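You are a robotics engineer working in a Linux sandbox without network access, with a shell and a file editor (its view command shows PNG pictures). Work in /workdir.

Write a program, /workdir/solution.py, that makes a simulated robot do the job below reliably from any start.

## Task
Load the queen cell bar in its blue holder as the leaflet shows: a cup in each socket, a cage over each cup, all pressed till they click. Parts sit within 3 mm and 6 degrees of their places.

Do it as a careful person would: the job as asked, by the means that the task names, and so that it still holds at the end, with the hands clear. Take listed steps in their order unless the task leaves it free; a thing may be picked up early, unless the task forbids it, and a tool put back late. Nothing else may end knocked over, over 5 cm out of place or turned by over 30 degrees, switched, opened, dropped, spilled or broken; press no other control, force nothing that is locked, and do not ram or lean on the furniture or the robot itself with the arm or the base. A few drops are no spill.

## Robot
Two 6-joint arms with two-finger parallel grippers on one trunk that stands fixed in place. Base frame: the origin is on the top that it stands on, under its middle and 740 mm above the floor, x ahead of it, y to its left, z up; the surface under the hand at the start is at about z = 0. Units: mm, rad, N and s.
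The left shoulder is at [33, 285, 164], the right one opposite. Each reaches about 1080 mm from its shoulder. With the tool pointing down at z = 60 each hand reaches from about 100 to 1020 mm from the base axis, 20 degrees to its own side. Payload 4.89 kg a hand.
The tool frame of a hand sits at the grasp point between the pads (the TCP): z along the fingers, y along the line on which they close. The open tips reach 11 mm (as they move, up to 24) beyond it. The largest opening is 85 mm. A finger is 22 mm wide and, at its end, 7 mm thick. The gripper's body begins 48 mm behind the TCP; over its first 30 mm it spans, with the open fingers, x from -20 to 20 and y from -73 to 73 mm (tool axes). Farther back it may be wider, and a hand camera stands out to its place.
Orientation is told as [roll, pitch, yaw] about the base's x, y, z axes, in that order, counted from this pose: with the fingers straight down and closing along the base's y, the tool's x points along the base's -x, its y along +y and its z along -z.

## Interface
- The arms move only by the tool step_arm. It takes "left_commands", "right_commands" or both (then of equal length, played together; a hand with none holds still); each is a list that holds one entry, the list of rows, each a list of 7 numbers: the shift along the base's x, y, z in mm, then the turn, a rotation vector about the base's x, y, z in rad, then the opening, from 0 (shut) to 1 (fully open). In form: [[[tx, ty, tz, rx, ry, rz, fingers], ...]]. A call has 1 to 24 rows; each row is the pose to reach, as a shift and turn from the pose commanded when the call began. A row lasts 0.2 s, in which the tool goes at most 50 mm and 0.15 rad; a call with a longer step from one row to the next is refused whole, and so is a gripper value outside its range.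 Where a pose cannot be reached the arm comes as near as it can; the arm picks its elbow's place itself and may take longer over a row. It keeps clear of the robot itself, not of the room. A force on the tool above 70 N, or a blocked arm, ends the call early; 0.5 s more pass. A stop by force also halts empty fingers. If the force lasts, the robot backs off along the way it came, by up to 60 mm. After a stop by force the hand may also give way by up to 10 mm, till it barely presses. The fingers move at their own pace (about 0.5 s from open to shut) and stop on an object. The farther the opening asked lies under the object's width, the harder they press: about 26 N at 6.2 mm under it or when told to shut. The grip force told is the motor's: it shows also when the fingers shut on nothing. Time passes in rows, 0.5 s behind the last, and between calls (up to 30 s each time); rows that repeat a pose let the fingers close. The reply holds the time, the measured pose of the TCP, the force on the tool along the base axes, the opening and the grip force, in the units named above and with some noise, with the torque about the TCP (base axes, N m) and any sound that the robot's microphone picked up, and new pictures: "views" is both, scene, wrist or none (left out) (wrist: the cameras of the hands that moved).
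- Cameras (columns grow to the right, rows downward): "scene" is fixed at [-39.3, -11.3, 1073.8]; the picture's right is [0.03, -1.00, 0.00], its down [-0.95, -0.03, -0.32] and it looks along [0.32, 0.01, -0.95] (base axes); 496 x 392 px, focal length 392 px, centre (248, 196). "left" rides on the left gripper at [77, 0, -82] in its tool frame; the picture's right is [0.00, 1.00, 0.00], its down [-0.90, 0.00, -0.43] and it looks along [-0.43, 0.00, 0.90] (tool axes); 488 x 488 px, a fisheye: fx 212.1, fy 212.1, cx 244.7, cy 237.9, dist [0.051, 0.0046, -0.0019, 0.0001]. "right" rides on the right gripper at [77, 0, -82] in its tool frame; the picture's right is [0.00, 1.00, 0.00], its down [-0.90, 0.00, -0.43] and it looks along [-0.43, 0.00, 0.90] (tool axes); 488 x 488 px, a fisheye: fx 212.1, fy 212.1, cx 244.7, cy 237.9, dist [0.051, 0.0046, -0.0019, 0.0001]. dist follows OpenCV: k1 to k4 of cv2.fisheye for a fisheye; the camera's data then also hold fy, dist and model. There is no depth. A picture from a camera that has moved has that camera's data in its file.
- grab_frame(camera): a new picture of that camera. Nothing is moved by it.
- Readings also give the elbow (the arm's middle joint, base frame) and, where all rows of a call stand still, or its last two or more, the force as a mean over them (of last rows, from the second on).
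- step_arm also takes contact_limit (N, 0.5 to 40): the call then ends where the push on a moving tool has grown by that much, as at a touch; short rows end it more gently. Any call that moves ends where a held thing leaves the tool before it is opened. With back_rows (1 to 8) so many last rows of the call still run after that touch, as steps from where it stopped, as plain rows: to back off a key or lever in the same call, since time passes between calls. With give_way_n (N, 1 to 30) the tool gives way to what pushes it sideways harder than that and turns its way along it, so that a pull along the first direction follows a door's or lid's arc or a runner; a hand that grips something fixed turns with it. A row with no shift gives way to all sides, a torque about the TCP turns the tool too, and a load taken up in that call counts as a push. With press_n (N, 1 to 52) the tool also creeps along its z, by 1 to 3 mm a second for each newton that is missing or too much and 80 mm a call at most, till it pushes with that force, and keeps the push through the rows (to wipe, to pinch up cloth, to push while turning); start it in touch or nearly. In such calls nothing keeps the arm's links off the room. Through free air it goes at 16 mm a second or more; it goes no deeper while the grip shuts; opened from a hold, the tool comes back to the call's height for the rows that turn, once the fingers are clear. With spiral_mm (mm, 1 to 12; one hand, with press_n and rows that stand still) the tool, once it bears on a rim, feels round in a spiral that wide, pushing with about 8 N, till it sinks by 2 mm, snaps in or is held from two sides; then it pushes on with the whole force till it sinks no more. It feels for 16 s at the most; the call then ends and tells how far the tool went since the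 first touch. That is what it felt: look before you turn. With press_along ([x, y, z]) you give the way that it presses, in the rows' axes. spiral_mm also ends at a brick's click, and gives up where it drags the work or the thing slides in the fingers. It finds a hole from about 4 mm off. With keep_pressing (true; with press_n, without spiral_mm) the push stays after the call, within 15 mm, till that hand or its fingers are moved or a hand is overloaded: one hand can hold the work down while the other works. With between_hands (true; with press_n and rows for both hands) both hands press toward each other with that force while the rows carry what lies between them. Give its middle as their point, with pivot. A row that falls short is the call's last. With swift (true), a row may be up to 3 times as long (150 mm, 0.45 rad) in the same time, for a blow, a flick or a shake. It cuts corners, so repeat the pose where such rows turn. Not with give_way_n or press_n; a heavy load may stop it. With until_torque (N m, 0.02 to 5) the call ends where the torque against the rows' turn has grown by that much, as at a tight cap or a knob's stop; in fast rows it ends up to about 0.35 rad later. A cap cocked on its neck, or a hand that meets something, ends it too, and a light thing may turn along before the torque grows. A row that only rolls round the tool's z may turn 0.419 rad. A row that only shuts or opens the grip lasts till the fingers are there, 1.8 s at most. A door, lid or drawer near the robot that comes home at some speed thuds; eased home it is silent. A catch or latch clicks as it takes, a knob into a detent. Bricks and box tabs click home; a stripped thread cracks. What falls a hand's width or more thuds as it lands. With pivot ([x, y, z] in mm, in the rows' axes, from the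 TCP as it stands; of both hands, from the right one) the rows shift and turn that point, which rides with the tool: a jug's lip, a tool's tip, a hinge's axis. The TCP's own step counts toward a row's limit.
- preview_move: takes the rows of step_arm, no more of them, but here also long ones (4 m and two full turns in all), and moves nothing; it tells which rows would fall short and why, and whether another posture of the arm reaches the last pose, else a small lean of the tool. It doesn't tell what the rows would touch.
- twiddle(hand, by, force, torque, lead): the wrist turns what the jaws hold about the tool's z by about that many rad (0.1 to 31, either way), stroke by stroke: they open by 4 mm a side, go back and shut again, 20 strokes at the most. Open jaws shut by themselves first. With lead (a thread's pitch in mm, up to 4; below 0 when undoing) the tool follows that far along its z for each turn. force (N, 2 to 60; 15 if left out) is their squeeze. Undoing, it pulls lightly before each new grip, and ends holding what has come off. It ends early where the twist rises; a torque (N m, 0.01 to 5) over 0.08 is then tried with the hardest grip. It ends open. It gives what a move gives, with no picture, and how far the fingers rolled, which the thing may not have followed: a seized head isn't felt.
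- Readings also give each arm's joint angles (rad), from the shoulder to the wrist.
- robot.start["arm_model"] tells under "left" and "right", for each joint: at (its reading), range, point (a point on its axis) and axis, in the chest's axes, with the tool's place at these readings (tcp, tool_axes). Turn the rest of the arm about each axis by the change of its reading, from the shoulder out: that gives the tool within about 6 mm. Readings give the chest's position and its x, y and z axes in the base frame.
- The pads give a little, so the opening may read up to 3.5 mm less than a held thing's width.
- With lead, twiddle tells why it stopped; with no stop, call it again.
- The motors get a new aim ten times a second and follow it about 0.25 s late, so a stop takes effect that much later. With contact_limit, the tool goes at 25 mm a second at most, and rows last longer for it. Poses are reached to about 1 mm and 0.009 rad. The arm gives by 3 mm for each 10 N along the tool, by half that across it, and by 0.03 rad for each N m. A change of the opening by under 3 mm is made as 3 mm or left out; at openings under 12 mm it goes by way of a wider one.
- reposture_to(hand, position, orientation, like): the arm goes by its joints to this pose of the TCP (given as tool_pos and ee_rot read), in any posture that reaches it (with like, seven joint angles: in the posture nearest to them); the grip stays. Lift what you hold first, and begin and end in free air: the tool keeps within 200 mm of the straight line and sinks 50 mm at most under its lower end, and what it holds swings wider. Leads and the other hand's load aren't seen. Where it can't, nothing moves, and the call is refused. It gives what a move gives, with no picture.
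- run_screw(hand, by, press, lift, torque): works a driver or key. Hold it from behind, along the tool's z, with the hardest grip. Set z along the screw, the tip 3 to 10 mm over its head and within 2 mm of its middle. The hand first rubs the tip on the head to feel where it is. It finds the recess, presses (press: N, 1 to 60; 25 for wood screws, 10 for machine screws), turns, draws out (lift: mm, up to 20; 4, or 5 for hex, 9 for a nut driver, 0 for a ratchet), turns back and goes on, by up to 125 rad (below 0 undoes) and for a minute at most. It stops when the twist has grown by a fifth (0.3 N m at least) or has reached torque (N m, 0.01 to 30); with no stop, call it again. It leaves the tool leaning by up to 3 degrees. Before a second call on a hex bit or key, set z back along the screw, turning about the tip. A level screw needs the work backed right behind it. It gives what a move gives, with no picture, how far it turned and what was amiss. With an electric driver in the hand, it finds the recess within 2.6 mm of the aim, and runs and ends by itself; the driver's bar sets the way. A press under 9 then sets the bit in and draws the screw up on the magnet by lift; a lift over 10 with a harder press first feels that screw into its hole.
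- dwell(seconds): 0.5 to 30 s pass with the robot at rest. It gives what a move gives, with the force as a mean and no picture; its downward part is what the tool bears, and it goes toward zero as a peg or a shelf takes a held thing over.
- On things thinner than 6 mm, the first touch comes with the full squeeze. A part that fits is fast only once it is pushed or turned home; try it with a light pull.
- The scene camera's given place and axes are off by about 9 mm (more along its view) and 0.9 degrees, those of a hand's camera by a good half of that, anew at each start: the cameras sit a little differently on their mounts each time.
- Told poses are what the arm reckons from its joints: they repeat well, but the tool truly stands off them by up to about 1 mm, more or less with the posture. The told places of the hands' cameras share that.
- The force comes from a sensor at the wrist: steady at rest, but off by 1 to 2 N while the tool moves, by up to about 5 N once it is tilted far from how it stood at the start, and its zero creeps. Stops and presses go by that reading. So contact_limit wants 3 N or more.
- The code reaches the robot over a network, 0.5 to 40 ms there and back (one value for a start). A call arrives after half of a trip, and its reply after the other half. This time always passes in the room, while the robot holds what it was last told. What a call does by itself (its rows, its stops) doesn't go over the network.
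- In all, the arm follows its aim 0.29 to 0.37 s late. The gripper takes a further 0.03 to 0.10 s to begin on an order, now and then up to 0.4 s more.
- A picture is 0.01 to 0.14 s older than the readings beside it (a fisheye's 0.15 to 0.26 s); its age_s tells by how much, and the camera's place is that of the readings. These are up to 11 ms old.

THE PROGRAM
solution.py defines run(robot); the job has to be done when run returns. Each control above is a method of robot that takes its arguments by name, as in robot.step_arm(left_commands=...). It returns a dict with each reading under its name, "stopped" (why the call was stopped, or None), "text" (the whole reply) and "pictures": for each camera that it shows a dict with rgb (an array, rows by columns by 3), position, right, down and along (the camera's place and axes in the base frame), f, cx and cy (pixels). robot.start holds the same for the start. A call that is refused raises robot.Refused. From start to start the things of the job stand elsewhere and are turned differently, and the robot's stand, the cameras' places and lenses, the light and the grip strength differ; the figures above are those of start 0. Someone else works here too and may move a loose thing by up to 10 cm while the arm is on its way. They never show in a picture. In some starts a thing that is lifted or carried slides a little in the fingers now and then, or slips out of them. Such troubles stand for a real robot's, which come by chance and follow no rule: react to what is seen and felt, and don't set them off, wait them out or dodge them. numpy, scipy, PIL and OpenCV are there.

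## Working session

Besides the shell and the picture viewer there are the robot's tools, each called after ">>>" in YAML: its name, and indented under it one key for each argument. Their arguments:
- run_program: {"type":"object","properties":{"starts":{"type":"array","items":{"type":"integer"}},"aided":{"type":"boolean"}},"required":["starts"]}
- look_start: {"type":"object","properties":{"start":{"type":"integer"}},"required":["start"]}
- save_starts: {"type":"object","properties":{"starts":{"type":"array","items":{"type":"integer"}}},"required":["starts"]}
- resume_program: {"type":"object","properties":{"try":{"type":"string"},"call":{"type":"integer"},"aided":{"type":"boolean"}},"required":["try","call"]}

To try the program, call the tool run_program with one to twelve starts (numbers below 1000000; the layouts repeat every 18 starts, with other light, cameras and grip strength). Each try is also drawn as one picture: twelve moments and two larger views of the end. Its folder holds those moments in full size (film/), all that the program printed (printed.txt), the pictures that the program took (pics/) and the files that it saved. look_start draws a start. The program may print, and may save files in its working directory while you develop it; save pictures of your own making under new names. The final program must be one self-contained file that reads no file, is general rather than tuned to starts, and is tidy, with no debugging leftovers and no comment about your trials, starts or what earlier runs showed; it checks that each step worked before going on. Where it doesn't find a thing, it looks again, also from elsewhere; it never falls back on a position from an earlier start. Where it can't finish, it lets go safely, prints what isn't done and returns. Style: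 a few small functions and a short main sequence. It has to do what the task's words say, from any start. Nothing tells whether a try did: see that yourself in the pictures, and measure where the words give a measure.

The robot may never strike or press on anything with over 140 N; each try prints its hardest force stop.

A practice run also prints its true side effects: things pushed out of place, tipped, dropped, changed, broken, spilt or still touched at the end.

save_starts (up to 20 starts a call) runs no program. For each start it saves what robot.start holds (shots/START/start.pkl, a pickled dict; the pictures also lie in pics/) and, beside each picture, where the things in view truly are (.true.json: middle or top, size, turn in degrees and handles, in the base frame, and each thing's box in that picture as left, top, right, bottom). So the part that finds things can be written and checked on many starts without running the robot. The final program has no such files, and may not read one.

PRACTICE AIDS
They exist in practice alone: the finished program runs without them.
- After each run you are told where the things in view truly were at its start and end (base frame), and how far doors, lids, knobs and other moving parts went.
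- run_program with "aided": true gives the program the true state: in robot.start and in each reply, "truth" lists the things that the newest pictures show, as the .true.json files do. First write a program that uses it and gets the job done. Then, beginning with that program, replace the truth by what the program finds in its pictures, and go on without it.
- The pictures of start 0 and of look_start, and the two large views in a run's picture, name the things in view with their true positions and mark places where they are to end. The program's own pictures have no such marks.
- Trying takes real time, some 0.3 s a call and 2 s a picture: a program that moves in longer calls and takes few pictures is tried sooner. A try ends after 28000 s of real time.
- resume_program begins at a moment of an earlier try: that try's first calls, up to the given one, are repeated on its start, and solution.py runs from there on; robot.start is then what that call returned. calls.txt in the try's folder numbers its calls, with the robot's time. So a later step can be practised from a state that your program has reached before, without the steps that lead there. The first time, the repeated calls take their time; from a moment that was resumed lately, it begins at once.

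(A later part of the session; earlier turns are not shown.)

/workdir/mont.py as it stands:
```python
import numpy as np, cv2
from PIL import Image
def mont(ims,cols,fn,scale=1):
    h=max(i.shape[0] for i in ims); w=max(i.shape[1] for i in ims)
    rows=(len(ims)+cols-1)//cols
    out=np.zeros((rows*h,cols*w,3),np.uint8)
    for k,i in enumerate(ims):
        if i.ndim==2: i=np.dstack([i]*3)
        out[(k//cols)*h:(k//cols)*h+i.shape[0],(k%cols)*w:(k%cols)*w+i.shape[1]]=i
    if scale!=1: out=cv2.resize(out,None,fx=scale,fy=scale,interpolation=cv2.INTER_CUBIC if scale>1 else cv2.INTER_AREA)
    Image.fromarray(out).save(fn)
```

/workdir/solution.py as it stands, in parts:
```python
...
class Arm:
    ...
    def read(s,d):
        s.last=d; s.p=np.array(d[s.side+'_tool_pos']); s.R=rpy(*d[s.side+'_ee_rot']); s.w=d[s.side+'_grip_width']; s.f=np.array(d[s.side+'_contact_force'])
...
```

View /workdir/v/a.png

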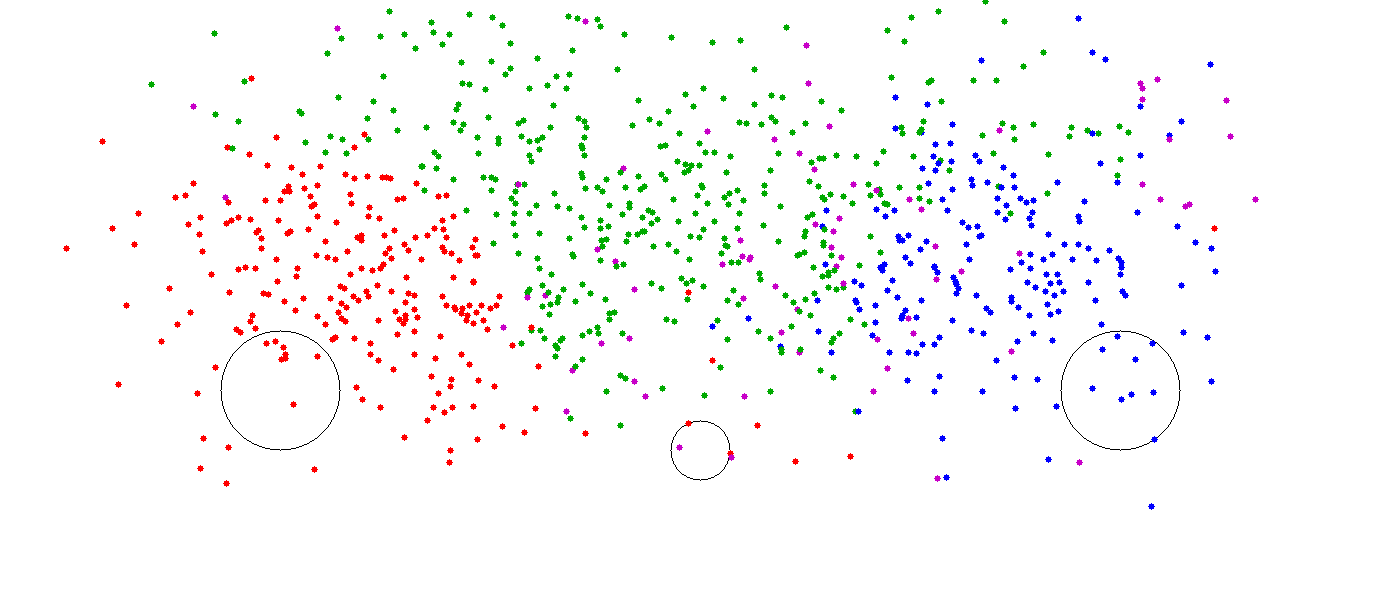

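```bash
cd /workdir
mkdir -p src; cat > src/a_base.py <<'E'
"""Load the queen cell bar: bar into its holder, a cup into each socket, a cage over each cup."""
import itertools
from dataclasses import dataclass

import cv2
import numpy as np
from scipy import ndimage
from scipy.optimize import least_squares
from scipy.spatial.transform import Rotation

EX, EY, UP = np.eye(3)
TOOL_DOWN = np.diag([-1.0, 1.0, -1.0])
CAMERA_PLACE = np.array([77.0, 0.0, -82.0])
CAMERA_AXES = np.array([[0, 1, 0], [-0.9023, 0, -0.4311], [-0.4311, 0, 0.9023]]).T

# Shapes in mm. Boxes are (low corner, high corner) in their thing's frame, long side along y.
PLATE = ((-45, -150, 0), (45, 150, 12))
SUPPORTS = [((-18, y - 7.6, 12), (18, y + 7.6, 22)) for y in (-40.3, 40.3)]
POCKETS = [((-28, y - 15, 12), (28, y + 15, 35)) for y in (-115, 115)]
BAR = ((-18, -120, 0), (18, 120, 12))
SOCKETS = [np.array([0.0, y, 0.0]) for y in (-90, -45, 0, 45, 90)]
BAR_SEAT, FLANGE_TOP, SOCKET_TOP = 22.0, 15.0, 23.0


@dataclass(frozen=True)
class Kind:
    """A turned part. Its profile is (height, radius), from the end that goes down."""
    name: str
    profile: tuple
    colour_change: float
    radius: float
    length: float


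CUP = Kind("cup", ((0, 0), (0, 4.6), (1.5, 6), (7, 6), (7, 8.5), (23, 8.5), (25, 6.5), (25, 5.5),
                   (33, 5.5), (33, 0)), 25, 8.5, 33)
CAGE = Kind("cage", ((0, 0), (0, 13.6), (66, 13.6), (66, 14), (72, 14), (72, 0)), 66, 14, 72)


@dataclass(frozen=True, eq=False)
class Pose:
    pos: np.ndarray
    rot: np.ndarray

    def __call__(self, points):
        return np.asarray(points, float) @ self.rot.T + self.pos

    def __mul__(self, other):
        return Pose(self(other.pos), self.rot @ other.rot)

    def inverse(self):
        return Pose(-self.pos @ self.rot, self.rot.T)

    def shifted(self, shift):
        return Pose(self.pos + shift, self.rot)

    @property
    def axis(self):
        return self.rot[:, 2]


@dataclass(eq=False)
class Part:
    kind: Kind
    pose: Pose

    @property
    def middle(self):
        return self.pose(UP * self.kind.length / 2)


def unit(vector):
    return vector / (np.linalg.norm(vector, axis=-1, keepdims=True) + 1e-12)


def turn(vector):
    return Rotation.from_rotvec(vector).as_matrix()


def heading(angle):
    return np.array([np.cos(angle), np.sin(angle), 0.0])


def axes_of(z, x):
    """Right-handed axes with this z, and x as near to the given one as it can be."""
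    x = unit(x - z * (x @ z))
    return np.column_stack([x, np.cross(z, x), z])


def flat_pose(x, y, yaw, z=0.0):
    return Pose(np.array([x, y, z], float), turn(UP * yaw))


def lying(kind, middle, axis):
    return Part(kind, Pose(middle - axis * kind.length / 2, axes_of(axis, UP)))


def gap(a, b):
    """Distance seen from above."""
    return np.linalg.norm((np.asarray(a) - b)[..., :2], axis=-1)


def ramp(values, low, high):
    return np.clip((values - low) / (high - low), 0, 1)
E
cat > src/b_see.py <<'E'


# ---------------------------------------------------------------- pictures and outline fitting

class View:
    """One picture of a hand camera. `mount` is that hand's array of camera mounting errors."""

    def __init__(self, picture, tool, opening, mount):
        self.lens, self.tool, self.mount = picture, tool, mount
        rgb = picture["rgb"].astype(np.float32)
        row, column = np.indices(rgb.shape[:2])
        side = abs(column - picture["cx"])
        between_fingers = (side < opening * 0.9 - 8) & (row < 375)
        self.clear = (np.hypot(side, row - picture["cy"]) < 232) & ((row < 268) | between_fingers)
        top, low = rgb.max(2), rgb.min(2)
        grey = self.clear & (top - low < 0.25 * top) & (top > 40) & (top < 245)
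        cast = np.median(rgb[grey] / top[grey][:, None], 0) if grey.any() else np.ones(3)
        balanced = rgb * (cast.mean() / cast).astype(np.float32)
        glare = ramp(low, 215, 250)[..., None]
        self.rgb = np.minimum(balanced * (1 - glare) + rgb * glare, 255)

    def camera(self, mount=None):
        mount = self.mount if mount is None else mount
        return self.tool * Pose(CAMERA_PLACE + mount[:3], CAMERA_AXES @ turn(mount[3:]))

    def project(self, points, mount=None):
        x, y, z = np.moveaxis(self.camera(mount).inverse()(points), -1, 0)
        radius = np.hypot(x, y) + 1e-9
        angle, lens = np.arctan2(radius, z), self.lens
        scale = angle * np.polyval([*lens["dist"][::-1], 1], angle ** 2) / radius
        return np.stack([lens["f"] * scale * x + lens["cx"], lens["fy"] * scale * y + lens["cy"]], -1)

    def shows(self, pixels):
        return sample(self.clear.astype(np.float32), pixels) > 0.9


def sample(image, pixels):
    grid = pixels.reshape(len(pixels), -1, 2).astype(np.float32)
    values = cv2.remap(image, grid[..., 0], grid[..., 1], cv2.INTER_CUBIC)
    return values.reshape(pixels.shape[:-1] + image.shape[2:])


def box_outline(box, eye, top_only=False):
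    """Points and tangents on the edges of a box that bound it as seen from the eye."""
    corners, points, tangents = np.array(box, float), [], []
    faces_eye = np.array([eye < corners[0], eye > corners[1]])
    for along, (a, b) in enumerate(((1, 2), (0, 2), (0, 1))):
        for i, j in itertools.product((0, 1), (0, 1)):
            if faces_eye[i, a] != faces_eye[j, b] and (not top_only or (b, j) == (2, 1)):
                for place in np.arange(corners[0, along] + 2.5, corners[1, along] - 2, 5):
                    points.append(np.zeros(3))
                    points[-1][[along, a, b]] = place, corners[i, a], corners[j, b]
                    tangents.append(np.eye(3)[along])
    return np.reshape(points, (-1, 3)), np.reshape(tangents, (-1, 3))


def turned_outline(profile, eye, colour_change=None):
    """Points and tangents on the visible outline of a body turned about z."""
    profile = np.array(profile, float)
    angles = np.linspace(0, 2 * np.pi, 36, endpoint=False)
    outward = np.array([heading(a) for a in angles])
    facing = [(h1 - h0) * (outward @ eye - r0) > (r1 - r0) * (eye[2] - h0)
              for (h0, r0), (h1, r1) in zip(profile, profile[1:])]
    points, tangents = [], []
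    for i, (height, radius) in enumerate(profile[1:-1]):
        seen = facing[i] | facing[i + 1] if height == colour_change else facing[i] ^ facing[i + 1]
        points += list(outward[seen] * radius + UP * height)
        tangents += list(np.cross(UP, outward[seen]))
        length = profile[i + 2, 0] - height
        if length > 3 and radius < np.hypot(*eye[:2]):
            for side in (-1, 1):
                rim = radius * heading(np.arctan2(eye[1], eye[0]) + side * np.arccos(radius / np.hypot(*eye[:2])))
                points += [rim + UP * (height + h) for h in np.arange(1, length - 0.5, 2)]
                tangents += [UP] * (len(points) - len(tangents))
    points, tangents = np.array(points), np.array(tangents)
    rays = points[:, None] + unit(eye - points)[:, None] * np.arange(1.0, 20, 1.5)[:, None]
    solid = np.interp(rays[..., 2], profile[:, 0] + np.arange(len(profile)) * 1e-6, profile[:, 1])
    visible = (np.hypot(rays[..., 0], rays[..., 1]) > solid - 0.2).all(1)
    return points[visible], tangents[visible]


def joined(outlines):
    return tuple(np.vstack(column) for column in zip(*outlines))


def holder_outline(eye):
    return joined([box_outline(PLATE, eye, top_only=True)] + [box_outline(box, eye) for box in SUPPORTS])


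def bar_outline(eye):
    flange = ((12, 0), (12, 13.5), (FLANGE_TOP, 13.5), (FLANGE_TOP, 11), (SOCKET_TOP - 1, 11), (SOCKET_TOP - 1, 0))
    outlines = [box_outline(BAR, eye, top_only=True)]
    for socket in SOCKETS:
        points, tangents = turned_outline(flange, eye - socket)
        on_wood = points[:, 2] <= FLANGE_TOP
        outlines.append((points[on_wood] + socket, tangents[on_wood]))
    return joined(outlines)


def find_edges(view, image, pose, outline, reach):
    """For each outline point in view, the strongest edge within `reach` pixels across it."""
    points, tangents = outline(pose.inverse()(view.camera().pos))
    pixels = view.project(pose(points))
    normals = unit(view.project(pose(points + 0.1 * tangents)) - pixels)[:, ::-1] * [-1, 1]
    steps = np.arange(-reach - 1.5, reach + 1.6, 0.25)
    lines = sample(image, pixels[:, None] + steps[:, None] * normals[:, None]).reshape(len(points), len(steps), -1)
    slope = 4 * np.linalg.norm(ndimage.gaussian_filter1d(lines, 2, axis=1, order=1), axis=2)
    peak = (slope[:, 1:-1] >= slope[:, :-2]) & (slope[:, 1:-1] > slope[:, 2:]) & (abs(steps[1:-1]) <= reach)
    merit = slope[:, 1:-1] * peak * np.exp(-(steps[1:-1] / reach) ** 2)
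    best, index = merit.argmax(1) + 1, np.arange(len(points))
    before, at, after = (slope[index, best + k] for k in (-1, 0, 1))
    offset = steps[best] + 0.125 * (before - after) / np.minimum(before - 2 * at + after, -1e-6)
    shown = view.shows(pixels)
    found = shown & (merit.max(1) > 0) & (at > 9)
    return points[found], (pixels + offset[:, None] * normals)[found], normals[found], shown.sum()


def fit(pose, outline, views, images, freedom, reaches=(6, 3, 2), mount=None):
    """Lay a model's outline on the pictures' edges; returns its pose and the share of the outline that matches.

    `freedom` is the expected error: shift along the base's axes (mm), turn about the thing's own (rad).
    With `mount`, the camera's mounting errors are fitted too and written into that array.
    """
    spread = np.array([*freedom, *([5, 5, 5, 0.01, 0.01, 0.01] if mount is not None else [])])
    guess = np.zeros(len(spread))

    def moved(x):
        return Pose(pose.pos + x[:3] * spread[:3], pose.rot @ turn(x[3:6] * spread[3:6]))

    def misses(x):
        trial = None if mount is None else x[6:] * spread[6:]
        return np.concatenate([((view.project(moved(x)(points), trial) - pixels) * normals).sum(1)
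                               for view, (points, pixels, normals, _) in zip(views, edges)])

    for reach in reaches:
        edges = [find_edges(view, image, moved(guess), outline, reach) for view, image in zip(views, images)]
        guess = least_squares(lambda x: np.r_[misses(x), x * 0.7], guess, loss="cauchy", f_scale=reach / 3,
                              max_nfev=12).x
        if mount is not None:
            mount[:] = guess[6:] * spread[6:]
    return moved(guess), (abs(misses(guess)) < 1).sum() / max(sum(edge[3] for edge in edges), 20)


def fit_part(part, views, freedom, reaches=(6, 3, 2)):
    kind, images = part.kind, [view.rgb for view in views]
    if kind is CAGE:
        sizes = [int(750 / np.linalg.norm(view.camera().pos - part.middle)) | 1 for view in views]
        images = [cv2.morphologyEx(image, cv2.MORPH_CLOSE, np.ones((n, n))) for image, n in zip(images, sizes)]
    middle = Pose(UP * kind.length / 2, np.eye(3))

    def outline(eye):
        points, tangents = turned_outline(kind.profile, eye + middle.pos, kind.colour_change)
        return points - middle.pos, tangents

    pose, match = fit(part.pose * middle, outline, views, images, freedom, reaches)
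    return Part(kind, pose * middle.inverse()), match


# ---------------------------------------------------------------- finding things on the table

class Plan:
    """A view redrawn from above on a square grid, as maps (0 to 1) of the colours that matter."""

    def __init__(self, view, centre, half, cell, height=14.0):
        xs, ys = (centre[i] + np.arange(-half[i], half[i], cell) for i in (0, 1))
        self.cell, self.points = cell, np.stack(np.broadcast_arrays(xs[:, None], ys[None], height), -1)
        pixels, eye = view.project(self.points), view.camera().pos
        self.slant = gap(self.points, eye) / (eye[2] - height)
        self.shown = view.shows(pixels) & (self.slant < 1.2)
        rgb = np.clip(sample(view.rgb, pixels), 1, 255)
        hue, saturation, value = np.moveaxis(cv2.cvtColor(rgb, cv2.COLOR_RGB2HSV), -1, 0)
        pale = self.shown & (saturation < 0.25)
        table = np.percentile(value[pale], 40) if pale.any() else 128
        level = cv2.medianBlur(np.where(pale, value, table).astype(np.uint8), int(95 / cell) | 1).astype(np.float32)
        coloured = self.shown * ramp(saturation, 0.3, 0.45) * ramp(value, 35, 60)
        unstained = self.shown * ramp(saturation, 0.45, 0.33) * ~((hue > 150) & (hue < 270) & (saturation > 0.15))
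        self.value = value
        self.blue = self.shown * ((hue > 175) & (hue < 245)) * ramp(saturation, 0.15, 0.3)
        self.yellow = coloured * ramp(hue, 35, 41) * (hue < 75)
        self.wood = coloured * ramp(hue, 41, 35) * ramp(hue, 8, 15)
        self.cream = unstained * ramp(value, level + 5, level + 10 + 0.5 * np.minimum(level, 245 - level).clip(0))
        self.paper = unstained * ramp(value, table * 1.05, min(table * 1.5, (table + 255) / 2 + 5))


def patch(cell, angle, size, inside, outside=None):
    """Filter for the mean over the `inside` boxes less that over the rest of the `outside` box.

    Boxes are (from, to, half width) along the heading `angle`.
    """
    steps = np.arange(-(size // cell), size // cell + 1) * cell
    along = steps[:, None] * np.cos(angle) + steps[None] * np.sin(angle)
    across = abs(steps[None] * np.cos(angle) - steps[:, None] * np.sin(angle))

    def cover(start, end, half):
        return ramp(np.minimum(np.minimum(along - start, end - along), half - across), -cell / 2, cell / 2)

    inner = np.max([cover(*box) for box in inside], 0)
    weights = inner / inner.sum()
    if outside:
        outer = (cover(*outside) - np.max([cover(a - 2, b + 2, half + 2) for a, b, half in inside], 0)).clip(0)
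        weights -= outer / outer.sum()
    return weights.astype(np.float32)


def respond(image, kernel):
    return cv2.filter2D(image.astype(np.float32), -1, kernel, borderType=cv2.BORDER_CONSTANT)


def likeness(kind, plan, angle):
    """How much each place looks like the middle of a part that lies with its top towards this heading."""
    if kind is CUP:
        body = respond(plan.cream, patch(plan.cell, angle, 28, [(-9, 8, 7.5), (-15, -9, 5)], (-22, 16, 15)))
        return body * (0.45 + 0.55 * respond(plan.wood, patch(plan.cell, angle, 28, [(10, 16, 4)])))
    mesh = ndimage.grey_closing(plan.yellow, int(5 / plan.cell) | 1)
    tube = respond(mesh, patch(plan.cell, angle, 50, [(-34, 28, 11)], (-44, 38, 17)))
    return tube * (0.7 + 0.3 * respond(plan.cream, patch(plan.cell, angle, 50, [(31, 36, 10)])))


def lying_parts(view, slant=0.85):
    """Cups and cages that lie below a view, each as (score, part)."""
    eye = view.camera().pos
    half = (eye[2] - 14) * slant + 45
    plan, found = Plan(view, eye, (half, half), 1.5), []
    angles = np.radians(np.arange(0, 360, 10))
    for kind in (CUP, CAGE):
        scores = np.array([likeness(kind, plan, angle) for angle in angles])
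        best = scores.max(0) * (plan.slant < slant)
        while best.max() > 0.3:
            cell = np.unravel_index(best.argmax(), best.shape)
            part = lying(kind, plan.points[cell], heading(angles[scores[:, cell[0], cell[1]].argmax()]))
            if view.shows(view.project(part.pose([0 * UP, UP * kind.length]))).all():
                found.append((best[cell], part))
            local = abs((plan.points - part.middle) @ part.pose.rot)
            best[(local[..., 1] < kind.radius * 1.6) & (local[..., 2] < kind.length * 0.7)] = 0
    return found
E
cat > t_det.py <<'E'
import pickle,json,sys,time,numpy as np,cv2
exec(open('src/a_base.py').read()+open('src/b_see.py').read())
from mont import mont
np.set_printoptions(precision=2,suppress=True,linewidth=170)
import re,glob
def truth(st):
    th={}
    for c in ['scene','left','right']:
        for t in json.load(open(f'shots/{st}/pics/000_{c}.true.json'))['things']: th[(t['name'],tuple(t['centre']))]=t
    return list(th.values())
def load(st):
    S=pickle.load(open(f'data/s{st}.pkl','rb')); M={'left':np.zeros(6),'right':np.zeros(6)}
    V=[View(s['pic'],Pose(s['p'],s['R']),s['w'],M[s['side']]) for s in S]
    return S,V,M
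def calib(st,S,V,M):
    c=np.mean([S[8]['p'],S[10]['p']],0); out={}
    for side in M:
        vs=[v for v,s in zip(V,S) if s['side']==side and s['tag']=='holder']
        out[side]=fit(flat_pose(c[0]-3,c[1],0),holder_outline,vs,[v.rgb[...,2]-v.rgb[...,0] for v in vs],(10,10,.5,1e-3,1e-3,.05),(14,8,4,2,2),M[side])
    return out
if __name__=='__main__':
  for st in map(int,sys.argv[1:]):
    S,V,M=load(st); t0=time.time(); o=calib(st,S,V,M)
    print('==',st,*[f"{k[0]} {o[k][0].pos} yaw {np.degrees(o[k][0].rot[1,0]):.2f} q{o[k][1]:.2f} {M[k][:3]}{np.degrees(M[k][3:])}" for k in o],round(time.time()-t0,1))
    T=[t for t in truth(st) if t['name'] in('roller cage','queen cell cup')]; hits={i:[] for i in range(len(T))}; fp=[]
    for v in V[:8]:
        for sc,p in lying_parts(v):
            d=[gap(p.middle,t['centre']) if p.kind.name in t['name'] else 99 for t in T]
            if min(d)<14: hits[int(np.argmin(d))].append(sc)
            else: fp.append('%s%.2f@%d,%d'%(p.kind.name,sc,*p.middle[:2]))
    print('  ',' '.join('%s%.2f/%d'%(T[i]['name'][-4:].strip(),max(h+[0]),len(h)) for i,h in hits.items()),'| FP',*fp,round(time.time()-t0,1))
E
python3 t_det.py 1 3 9 10 12 13 14 15 16 17
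```

```text
== 1 l [339.93  39.99   0.03] yaw 0.08 q0.98 [-7.98 -2.15  3.65][ 0.24  0.6  -0.35] r [339.87  40.19  -0.03] yaw -0.14 q0.94 [ 0.91  0.31 -3.16][-0.45 -0.12 -0.18] 0.3
   cup0.97/2 cage0.70/2 cup0.96/2 cage0.65/3 cup0.94/2 cage0.70/3 cup0.97/3 cage0.72/3 cup0.95/4 cage0.68/3 | FP cup0.73@362,-257 cup0.49@593,-168 cup0.49@385,-125 cup0.49@556,-183 cup0.46@571,-177 cup0.43@524,-197 cup0.38@343,-150 cup0.38@539,-192 cup0.35@508,-203 cup0.34@479,-212 cup0.32@425,-164 cup0.30@302,-332 cage0.33@439,-134 cup0.80@381,-255 cup0.43@379,-133 cup0.42@399,-157 cup0.40@399,-195 cup0.39@303,-327 cup0.39@418,-172 cup0.38@420,-198 cup0.38@142,-126 cup0.36@334,-177 cup0.31@361,-268 cup0.31@343,-234 cup0.31@328,-205 cup0.30@429,-225 cage0.33@400,-261 cup0.63@107,125 cup0.59@90,119 cup0.54@120,83 cup0.54@102,77 cup0.53@347,85 cup0.47@348,2 cup0.45@116,34 cup0.44@132,38 cup0.43@389,-133 cup0.33@143,-133 cup0.32@146,-4 cup0.30@129,-9 cup0.83@363,-273 cup0.43@341,2 cup0.42@342,83 cup0.34@348,-84 cup0.34@383,-137 cup0.33@524,-248 cup0.33@597,66 cup0.32@312,-87 cup0.32@507,105 cup0.68@363,537 cup0.50@306,519 cup0.47@362,552 cup0.46@288,555 cup0.45@362,575 cup0.44@362,590 cup0.43@362,611 cup0.42@305,534 cup0.39@311,557 cup0.35@374,219 cup0.30@311,587 cup0.67@373,537 cup0.47@323,523 cup0.44@304,523 cup0.40@323,556 cup0.39@371,552 cup0.35@371,567 cup0.34@314,535 cup0.30@323,583 cup0.65@161,-45 cup0.64@132,-18 cup0.63@149,-12 cup0.56@140,-51 cup0.53@135,29 cup0.52@119,25 cup0.44@123,71 cup0.42@98,155 cup0.42@78,151 cup0.38@107,122 cup0.36@102,76 cup0.31@92,107 cup0.32@507,99 9.8
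== 3 l [339.27  39.67  -0.03] yaw 0.15 q0.95 [ 0.69  1.91 -5.6 ][ 0.02 -0.03  0.13] r [339.56  39.83   0.04] yaw -0.09 q0.93 [-3.69 -2.2   2.32][ 0.23  0.08 -0.12] 0.3
   cup0.96/2 cage0.72/2 cup0.86/4 cage0.76/3 cup0.97/2 cage0.71/4 cup0.96/3 cage0.69/2 cup0.96/3 cage0.74/2 | FP cup0.58@368,-137 cup0.37@332,-360 cup0.34@305,-170 cup0.52@135,-216 cup0.52@119,-179 cup0.51@123,-126 cup0.51@309,-168 cup0.50@137,-134 cup0.45@137,-173 cup0.44@371,-138 cup0.44@117,-216 cup0.42@371,-194 cup0.36@309,-221 cup0.35@302,-195 cup0.32@335,-359 cup0.31@473,-287 cup0.31@288,-254 cage0.34@360,-167 cup0.57@134,-216 cup0.56@137,-180 cup0.56@119,-177 cup0.54@374,-141 cup0.54@116,-216 cup0.45@140,-135 cup0.40@130,-1 cup0.36@346,4 cup0.35@124,-132 cup0.33@335,86 cup0.32@149,-4 cup0.32@143,-91 cup0.32@146,-37 cup0.31@229,-51 cup0.64@369,-141 cup0.35@341,3 cup0.30@465,-297 cup0.30@564,-107 cage0.36@360,-323 cup0.67@363,537 cup0.49@363,552 cup0.49@361,598 cup0.48@363,573 cup0.47@361,616 cup0.47@289,555 cup0.45@306,519 cup0.44@310,556 cup0.40@300,532 cup0.39@594,249 cup0.33@567,192 cup0.31@310,580 cup0.30@519,202 cup0.62@371,535 cup0.49@305,523 cup0.45@316,532 cup0.43@322,553 cup0.41@370,550 cup0.39@370,584 cup0.38@370,569 cup0.71@144,-92 cup0.69@124,-92 cup0.68@127,-47 cup0.66@147,-47 cup0.66@130,-3 cup0.63@150,-5 cup0.32@228,-60 cup0.38@574,31 cup0.35@421,2 cup0.33@577,304 cup0.32@518,209 9.9
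== 9 l [290.07  -9.8    0.02] yaw -0.06 q0.88 [-6.54 -2.99  4.8 ][-0.17  0.42  0.23] r [290.2   -9.77  -0.02] yaw 0.04 q0.85 [ 2.79 -3.26 -1.69][-0.38  0.22  0.58] 0.3
   cup0.97/3 cage0.76/2 cup0.94/2 cage0.71/3 cup0.80/2 cage0.79/3 cup0.98/2 cage0.70/3 cup0.87/2 cage0.83/2 | FP cup0.47@518,-210 cup0.47@579,-181 cup0.47@594,-177 cup0.42@540,-199 cup0.41@495,-217 cup0.37@566,-187 cup0.33@410,-213 cup0.46@217,-207 cup0.33@316,-116 cup0.73@223,-218 cup0.40@240,-65 cup0.33@412,-21 cup0.31@282,132 cup0.31@276,-12 cup0.69@417,116 cup0.66@422,72 cup0.65@402,71 cup0.64@398,113 cup0.58@393,149 cup0.52@414,149 cup0.41@288,-65 cup0.36@264,-8 cup0.33@290,35 cup0.32@260,-135 cup0.32@513,-257 cup0.32@402,-30 cup0.32@471,108 cup0.31@404,-224 cup0.69@412,157 cup0.69@394,154 cup0.68@408,200 cup0.67@388,199 cup0.65@310,485 cup0.64@402,244 cup0.62@255,467 cup0.57@397,287 cup0.54@256,512 cup0.53@384,242 cup0.50@310,500 cup0.47@310,523 cup0.47@310,556 cup0.47@310,538 cup0.46@310,574 cup0.46@379,286 cup0.46@310,590 cup0.35@327,170 cup0.69@395,286 cup0.67@399,244 cup0.64@374,285 cup0.62@320,484 cup0.59@383,204 cup0.59@378,249 cup0.50@405,207 cup0.46@251,472 cup0.45@318,591 cup0.44@318,499 cup0.42@318,576 cup0.42@269,472 cup0.41@318,561 cup0.41@318,532 cup0.41@318,517 cup0.35@272,501 cup0.33@257,490 cup0.76@405,204 cup0.73@417,110 cup0.73@411,155 cup0.67@381,240 cup0.64@376,284 cup0.63@385,197 cup0.62@393,152 cup0.62@399,71 cup0.60@420,71 cup0.53@393,114 cup0.52@282,-35 cup0.37@241,-77 cage0.71@276,-86 cage0.33@294,-63 cup0.62@401,250 cup0.58@407,205 cup0.58@397,286 cup0.57@383,247 cup0.53@377,282 cup0.50@418,111 cup0.47@424,73 cup0.46@389,202 cup0.45@502,49 cup0.45@413,160 cup0.45@407,70 cup0.43@403,109 cup0.34@397,157 cup0.34@272,-34 cup0.32@401,-28 cup0.32@472,100 9.8
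== 10 l [290.02  89.75  -0.05] yaw 0.01 q0.99 [ 4.77 -1.09 -6.38][-0.05  0.19  0.11] r [289.52  90.03   0.03] yaw -0.07 q0.96 [-0.9   3.55  7.32][ 0.22 -0.61 -0.54] 0.4
   cup0.96/4 cage0.67/2 cup0.94/4 cage0.71/2 cup0.97/2 cage0.70/3 cup0.96/3 cage0.72/2 cup0.91/1 cage0.68/3 | FP cup0.31@463,-140 cup0.37@260,-270 cup0.37@189,-186 cup0.34@257,-312 cup0.31@269,-92 cup0.65@124,129 cup0.64@144,131 cup0.57@130,84 cup0.57@148,87 cup0.50@154,42 cup0.49@136,39 cup0.42@261,-278 cup0.41@160,-3 cup0.38@144,-6 cup0.37@166,-47 cup0.33@150,-48 cup0.33@256,-312 cup0.31@151,-102 cup0.30@506,-151 cage0.45@311,-300 cup0.72@261,578 cup0.67@312,588 cup0.46@310,603 cup0.32@429,200 cup0.30@483,195 cup0.67@320,589 cup0.53@257,586 cup0.42@256,608 cup0.42@320,604 cup0.37@145,163 cup0.36@271,571 cup0.35@415,260 cup0.32@418,233 cup0.65@167,-47 cup0.65@143,-14 cup0.65@163,-11 cup0.64@148,-48 cup0.58@157,33 cup0.56@139,32 cup0.46@152,-104 cup0.42@151,77 cup0.35@131,75 cup0.32@119,167 cup0.32@146,120 cup0.31@140,170 cup0.32@429,186 cup0.31@460,152 cup0.31@427,210 cage0.30@436,-33 9.7
== 12 l [340.13  -9.78   0.02] yaw 0.30 q0.89 [-5.85 -1.17 11.67][-0.69 -0.22 -0.31] r [340.02  -9.56   0.03] yaw 0.03 q0.90 [ 0.92 -6.02  2.61][0.23 0.19 0.11] 0.3
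   cup0.97/3 cage0.71/2 cup0.87/2 cage0.63/2 cup0.97/2 cage0.70/2 cup0.95/3 cage0.75/2 cup0.95/2 cage0.72/3 | FP cup0.60@240,-343 cup0.53@241,-216 cup0.52@240,-304 cup0.47@228,-297 cup0.43@577,-177 cup0.37@363,-193 cup0.37@385,-360 cup0.36@606,-306 cup0.33@577,-201 cup0.33@321,-193 cup0.32@646,-310 cup0.52@237,-120 cup0.51@237,-159 cup0.51@376,-209 cup0.50@220,-159 cup0.48@220,-120 cup0.43@237,-206 cup0.42@220,-206 cup0.41@321,-114 cup0.39@238,-251 cup0.38@372,-246 cup0.36@220,-252 cup0.35@309,-218 cup0.34@238,-297 cup0.32@219,-344 cup0.32@390,-359 cup0.32@238,-344 cup0.31@394,-251 cup0.31@306,-248 cup0.68@239,-249 cup0.68@239,-300 cup0.67@220,-300 cup0.66@239,-204 cup0.65@220,-249 cup0.64@239,-166 cup0.63@239,-123 cup0.63@220,-333 cup0.62@220,-204 cup0.61@220,-166 cup0.58@218,-123 cup0.51@350,-30 cup0.49@346,-99 cup0.48@313,23 cup0.45@347,35 cup0.44@241,-330 cup0.31@284,-66 cup0.74@240,-203 cup0.62@332,104 cup0.59@237,-167 cup0.53@240,-125 cup0.47@227,-122 cup0.44@347,132 cup0.43@333,-47 cup0.40@312,123 cup0.38@386,-81 cup0.38@339,35 cup0.35@348,-137 cup0.35@584,-167 cup0.34@288,26 cup0.34@266,-66 cup0.33@585,63 cup0.32@528,8 cup0.31@312,-135 cup0.30@444,-54 cage0.35@308,3 cup0.63@363,484 cup0.50@306,466 cup0.47@362,499 cup0.43@362,595 cup0.43@362,555 cup0.43@362,571 cup0.43@362,540 cup0.43@362,514 cup0.40@305,481 cup0.38@288,501 cup0.35@312,504 cup0.32@311,568 cup0.32@311,538 cup0.65@372,485 cup0.45@323,472 cup0.44@302,472 cup0.42@323,502 cup0.42@371,500 cup0.40@371,530 cup0.39@371,515 cup0.39@371,545 cup0.39@371,560 cup0.34@249,209 cup0.31@323,578 cup0.30@323,526 cup0.30@323,548 cup0.30@323,563 cage0.65@333,-23 cage0.35@281,-77 cup0.58@336,-45 cup0.31@528,-3 cage0.32@420,-91 9.8
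== 13 l [289.86  90.12   0.06] yaw -0.20 q0.97 [-2.    1.55  0.82][ 0.33 -0.07  0.22] r [289.53  90.06   0.01] yaw 0.04 q0.98 [-4.3  -3.67 -0.36][0.48 0.11 0.08] 0.3
   cup0.96/2 cage0.71/2 cup0.93/3 cage0.79/3 cup0.96/2 cage0.65/4 cup0.95/4 cage0.69/4 cup0.94/4 cage0.73/4 | FP cup0.72@307,-156 cup0.50@518,-153 cup0.44@500,-165 cup0.42@287,-302 cup0.40@538,-141 cup0.38@490,-174 cup0.34@389,-278 cup0.31@455,-191 cage0.31@373,-176 cup0.78@318,-168 cup0.47@347,-140 cup0.38@327,-108 cup0.36@318,-144 cup0.34@239,-201 cup0.31@257,-116 cup0.31@387,-275 cup0.88@321,-180 cup0.64@151,129 cup0.59@133,87 cup0.54@168,122 cup0.52@132,39 cup0.48@295,56 cup0.48@148,80 cup0.47@115,45 cup0.47@183,149 cup0.32@163,-96 cup0.32@363,-5 cup0.31@207,-51 cup0.70@308,-182 cup0.37@500,125 cup0.33@356,-6 cup0.32@624,15 cup0.32@470,143 cup0.32@482,-216 cup0.67@312,590 cup0.39@319,605 cup0.35@265,574 cup0.66@321,588 cup0.65@183,153 cup0.64@220,234 cup0.63@201,242 cup0.60@201,194 cup0.60@165,161 cup0.57@184,203 cup0.52@268,575 cup0.47@256,587 cup0.38@270,609 cup0.37@318,603 cup0.41@147,72 cup0.41@205,241 cup0.40@115,45 cup0.40@130,37 cup0.39@205,199 cup0.39@220,235 cup0.37@189,207 cup0.34@133,78 cup0.34@211,-65 cup0.31@310,-47 cup0.31@358,-19 cage0.30@345,48 cup0.32@468,123 cup0.32@354,-18 10.0
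== 14 l [339.93  39.34  -0.04] yaw 0.09 q0.96 [ 1.97  3.72 -2.88][0.13 0.38 0.29] r [340.05  40.13   0.01] yaw -0.12 q0.97 [-1.48 -2.5   1.81][ 0.04 -0.36  0.71] 0.3
   cup0.83/2 cage0.60/2 cup0.85/4 cage0.67/3 cup0.96/3 cage0.68/2 cup0.98/2 cage0.57/3 cup0.96/4 cage0.73/2 | FP cup0.66@471,-148 cup0.47@433,-167 cup0.44@304,-169 cup0.43@486,-176 cup0.42@427,-197 cup0.42@384,-229 cup0.39@294,-251 cup0.37@303,-221 cup0.36@303,-274 cup0.35@345,-292 cup0.35@367,-248 cup0.33@310,-196 cup0.32@324,-254 cup0.30@369,-196 cup0.49@310,-169 cup0.47@371,-195 cup0.41@298,-193 cup0.40@293,-166 cup0.40@293,-240 cup0.38@422,-199 cup0.37@293,-289 cup0.36@310,-220 cup0.35@371,-246 cup0.33@343,-291 cup0.32@310,-271 cup0.68@107,125 cup0.60@95,80 cup0.59@81,-6 cup0.56@123,119 cup0.51@81,36 cup0.50@114,83 cup0.45@101,38 cup0.44@336,3 cup0.40@185,15 cup0.38@353,86 cup0.37@225,60 cup0.35@228,110 cup0.32@261,59 cup0.42@341,85 cup0.42@341,3 cup0.37@635,-1 cup0.36@349,-83 cup0.35@305,-178 cup0.34@442,-116 cup0.32@311,-88 cup0.31@470,-97 cup0.68@365,537 cup0.46@308,518 cup0.46@363,552 cup0.45@290,554 cup0.44@372,567 cup0.43@363,585 cup0.43@363,602 cup0.43@363,624 cup0.43@306,533 cup0.38@314,557 cup0.34@566,245 cup0.31@314,596 cup0.31@527,281 cup0.64@149,200 cup0.59@372,536 cup0.49@137,208 cup0.48@143,173 cup0.46@323,523 cup0.45@303,523 cup0.38@327,554 cup0.34@305,553 cup0.32@369,551 cup0.32@371,583 cup0.31@371,568 cup0.66@86,-6 cup0.61@81,33 cup0.55@99,29 cup0.41@111,72 cup0.37@96,77 cup0.33@350,-6 cup0.32@258,39 cup0.32@180,5 cup0.31@131,209 cup0.30@218,54 cup0.45@338,144 cup0.39@575,280 cup0.39@341,-5 cup0.38@341,76 cup0.37@331,165 cup0.36@569,307 cup0.36@334,240 cup0.34@589,288 cup0.33@259,49 cup0.32@526,285 cup0.32@319,238 cup0.32@358,-94 cup0.32@533,-58 9.6
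== 15 l [289.99  -9.58  -0.03] yaw 0.40 q0.94 [ 4.68 -0.33 -8.32][-0.26 -0.02 -1.15] r [289.72  -9.3    0.06] yaw -0.19 q0.93 [-4.05 -5.14  6.44][ 0.13  0.08 -0.26] 0.3
   cup0.97/4 cage0.71/2 cup0.87/2 cage0.73/3 cup0.95/4 cage0.70/2 cup0.94/3 cage0.71/2 cup0.96/2 cage0.64/2 | FP cup0.41@505,-152 cup0.40@526,-137 cup0.36@590,-191 cup0.34@494,-161 cup0.33@463,-182 cup0.31@479,-167 cup0.42@269,-114 cup0.39@314,-114 cup0.33@139,-183 cup0.31@296,-116 cup0.31@196,-164 cup0.71@301,104 cup0.56@183,98 cup0.56@183,134 cup0.56@199,98 cup0.54@204,134 cup0.51@198,53 cup0.50@180,53 cup0.44@154,-263 cup0.43@195,6 cup0.40@307,12 cup0.40@177,8 cup0.37@285,35 cup0.36@288,-47 cup0.35@384,-18 cup0.35@138,-191 cup0.32@193,-38 cup0.31@171,-84 cage0.61@342,9 cup0.40@287,14 cup0.35@352,13 cup0.32@487,-205 cup0.31@374,-24 cup0.30@470,134 cup0.68@310,484 cup0.53@255,465 cup0.53@258,571 cup0.46@309,499 cup0.45@309,520 cup0.44@253,480 cup0.44@309,535 cup0.44@309,555 cup0.42@309,570 cup0.41@309,595 cup0.39@318,610 cup0.36@235,501 cup0.34@258,502 cup0.67@204,132 cup0.66@184,133 cup0.64@319,486 cup0.43@250,472 cup0.41@270,472 cup0.39@318,603 cup0.38@318,501 cup0.38@271,501 cup0.37@316,552 cup0.36@316,588 cup0.36@316,567 cup0.36@316,537 cup0.35@316,522 cup0.33@255,501 cup0.32@267,625 cup0.67@193,-46 cup0.66@175,-46 cup0.64@172,-82 cup0.63@193,-82 cup0.63@196,-2 cup0.62@177,-1 cup0.52@180,43 cup0.51@198,42 cup0.43@199,88 cup0.42@181,88 cup0.36@204,129 cup0.32@183,136 cage0.56@340,-8 cup0.37@375,-31 cup0.32@470,133 cup0.30@351,1 cage0.33@440,-50 9.6
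== 16 l [289.76  89.97  -0.03] yaw -0.07 q0.97 [-4.1   0.18 -5.48][ 0.59  0.28 -0.03] r [289.94  90.18  -0.06] yaw 0.29 q0.97 [-2.29  1.59 -3.43][ 0.34 -0.49  0.02] 0.3
   cup0.97/4 cage0.62/3 cup0.97/2 cage0.57/3 cup0.90/3 cage0.70/3 cup0.97/4 cage0.59/2 cage0.74/2 | FP cup0.65@390,-252 cup0.60@381,-279 cup0.49@340,-142 cup0.45@414,-202 cup0.43@340,-207 cup0.39@487,-310 cup0.36@357,-337 cup0.35@324,-223 cup0.35@330,-166 cup0.35@399,-205 cup0.34@399,-175 cup0.33@343,-172 cup0.32@367,-139 cup0.31@414,-141 cup0.31@379,-199 cup0.30@318,-267 cup0.65@343,-220 cup0.62@345,-143 cup0.56@394,-278 cup0.52@403,-175 cup0.41@339,-172 cup0.38@358,-202 cup0.35@204,-218 cup0.35@336,-247 cup0.34@369,-137 cup0.34@417,-203 cup0.34@198,-115 cup0.33@142,-223 cup0.32@360,-335 cup0.30@321,-179 cup0.78@356,-222 cup0.60@162,140 cup0.56@180,140 cup0.55@182,97 cup0.51@164,95 cup0.50@165,50 cup0.50@183,52 cup0.39@108,142 cup0.38@281,136 cup0.38@300,53 cup0.36@200,-61 cup0.36@146,-229 cup0.35@290,-13 cup0.33@194,-123 cup0.31@291,-30 cup0.77@338,-230 cup0.31@353,-212 cage0.32@540,-292 cup0.67@310,591 cup0.46@261,575 cup0.46@318,606 cup0.33@628,338 cup0.32@456,257 cup0.31@483,206 cup0.31@454,209 cup0.65@320,589 cup0.64@182,141 cup0.62@180,178 cup0.61@161,178 cup0.57@159,223 cup0.55@179,223 cup0.53@264,586 cup0.50@161,144 cup0.44@318,604 cup0.44@254,610 cup0.37@158,267 cup0.37@171,273 cup0.35@269,571 cup0.73@106,148 cup0.45@175,268 cup0.42@178,229 cup0.41@161,229 cup0.38@182,90 cup0.38@158,268 cup0.38@166,52 cup0.37@182,52 cup0.32@317,-38 cup0.31@167,88 cup0.30@181,186 cup0.32@456,268 cup0.32@614,32 cup0.30@459,292 9.6
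== 17 l [339.27  40.32   0.05] yaw 0.01 q0.89 [-3.2   5.12  9.2 ][ 0.47  0.64 -0.2 ] r [339.92  39.92  -0.03] yaw 0.14 q0.93 [ 4.2   1.23 -5.44][-0.01 -0.18 -0.18] 0.3
   cup0.92/2 cage0.79/2 cup0.90/2 cage0.64/4 cup0.93/2 cage0.71/4 cup0.97/3 cage0.68/2 cup0.91/4 cage0.76/3 | FP cup0.39@330,-331 cup0.37@340,-283 cup0.35@249,-165 cup0.44@238,-186 cup0.40@332,-322 cup0.40@308,-198 cup0.34@269,-184 cup0.33@230,-211 cup0.63@171,154 cup0.60@155,157 cup0.58@168,115 cup0.58@150,116 cup0.54@147,71 cup0.52@165,70 cup0.50@348,2 cup0.42@161,23 cup0.42@144,25 cup0.42@347,85 cup0.41@327,17 cup0.40@159,-18 cup0.34@143,-18 cup0.33@212,-78 cup0.33@266,-45 cup0.32@252,31 cup0.45@576,69 cup0.34@260,-53 cup0.33@438,-82 cup0.32@579,27 cup0.31@339,-289 cup0.67@364,537 cup0.50@307,519 cup0.50@289,555 cup0.48@548,201 cup0.46@362,552 cup0.45@305,534 cup0.43@362,597 cup0.42@362,612 cup0.42@362,567 cup0.42@371,582 cup0.41@311,557 cup0.32@509,246 cup0.30@553,237 cup0.30@311,582 cup0.65@177,195 cup0.64@372,535 cup0.64@157,196 cup0.61@172,159 cup0.47@322,522 cup0.46@304,523 cup0.40@154,165 cup0.36@327,555 cup0.34@306,553 cup0.34@369,550 cup0.33@315,535 cup0.31@369,577 cup0.64@161,16 cup0.60@159,-19 cup0.59@143,18 cup0.56@138,-17 cup0.50@164,61 cup0.46@146,63 cup0.41@329,-10 cup0.38@260,24 cup0.36@168,106 cup0.32@158,201 cup0.31@177,199 cage0.38@242,-82 cup0.43@295,-6 cup0.39@438,-88 cup0.33@577,2 cup0.33@348,167 cup0.33@333,242 cup0.32@249,26 cup0.32@508,247 10.0
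```

```bash
cd /workdir; python3 - <<'E'
s=open('src/b_see.py').read()
s=s.replace("unstained = self.shown * ramp(saturation, 0.45, 0.33)","unstained = self.shown * ramp(saturation, 0.38, 0.28)")
s=s.replace("while best.max() > 0.3:","while best.max() > 0.45:")
s=s.replace("""        return body * (0.45 + 0.55 * respond(plan.wood, patch(plan.cell, angle, 28, [(10, 16, 4)])))""","""        return body * (0.4 + 0.6 * respond(plan.wood, patch(plan.cell, angle, 28, [(10, 16, 4)])))""")
s=s.replace("""                found.append((best[cell], part))
""","""                fitted, match = fit_part(part, [view], (4, 4, 1, 0.15, 0.05, 0.01), (3, 2))
                found.append((best[cell], match, fitted))
""")
open('src/b_see.py','w').write(s)
s=open('t_det.py').read()
s=s[:s.index("if __name__")]+'''
if __name__=='__main__':
  rows=[]; crops=[]
  for st in map(int,sys.argv[1:]):
    S,V,M=load(st); o=calib(st,S,V,M)
    T=[t for t in truth(st) if t['name'] in('roller cage','queen cell cup')]
    bar=[t for t in truth(st) if t['name']=='cell bar'][0]; bp=flat_pose(*bar['centre'][:2],np.radians(bar['yaw']-90)).inverse()
    for v in V[:8]:
        for sc,m,p in lying_parts(v):
            d=[gap(p.middle,t['centre']) if p.kind.name in t['name'] else 99 for t in T]
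            l=abs(bp(p.middle)); 
            if l[0]<18 and l[1]<120: continue
            rows.append((p.kind is CUP,min(d)<14,sc,m))
            if (min(d)<14)!=(sc*m>(0.5 if p.kind is CUP else .3)):
                u,w=v.project(p.middle).astype(int); c=cv2.resize(np.pad(v.rgb,((30,30),(30,30),(0,0)))[w:w+60,u:u+60].astype(np.uint8),None,fx=2.5,fy=2.5)
                cv2.putText(c,'%s %d %.2f %.2f'%(p.kind.name[1],min(d)<14,sc,m),(2,12),0,.45,(255,0,255),1); crops.append(c)
  r=np.array(rows,float)
  for k in(1,0):
    for tp in(1,0):
        q=r[(r[:,0]==k)&(r[:,1]==tp)]
        if len(q): print('cup' if k else 'cage','TP' if tp else 'FP',len(q),'score',np.percentile(q[:,2],[0,10,50,90,100]),'match',np.percentile(q[:,3],[0,10,50,90,100]))
  mont(crops[:40],10,'v/a.png')
'''
open('t_det.py','w').write(s)
E
time python3 t_det.py 1 3 9 10 12 13 14 15 16 17
```

```text
cup TP 115 score [0.45 0.74 0.91 0.96 0.98] match [0.67 0.84 0.92 0.96 1.  ]
cup FP 132 score [0.45 0.46 0.52 0.87 0.98] match [0.28 0.4  0.55 0.88 0.99]
cage TP 115 score [0.46 0.56 0.65 0.73 0.82] match [0.44 0.6  0.81 0.94 1.  ]
cage FP 16 score [0.45 0.54 0.66 0.71 0.79] match [0.31 0.55 0.77 0.93 0.94]
real	1m46.468s
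user	1m46.366s
sys	0m0.354s
```

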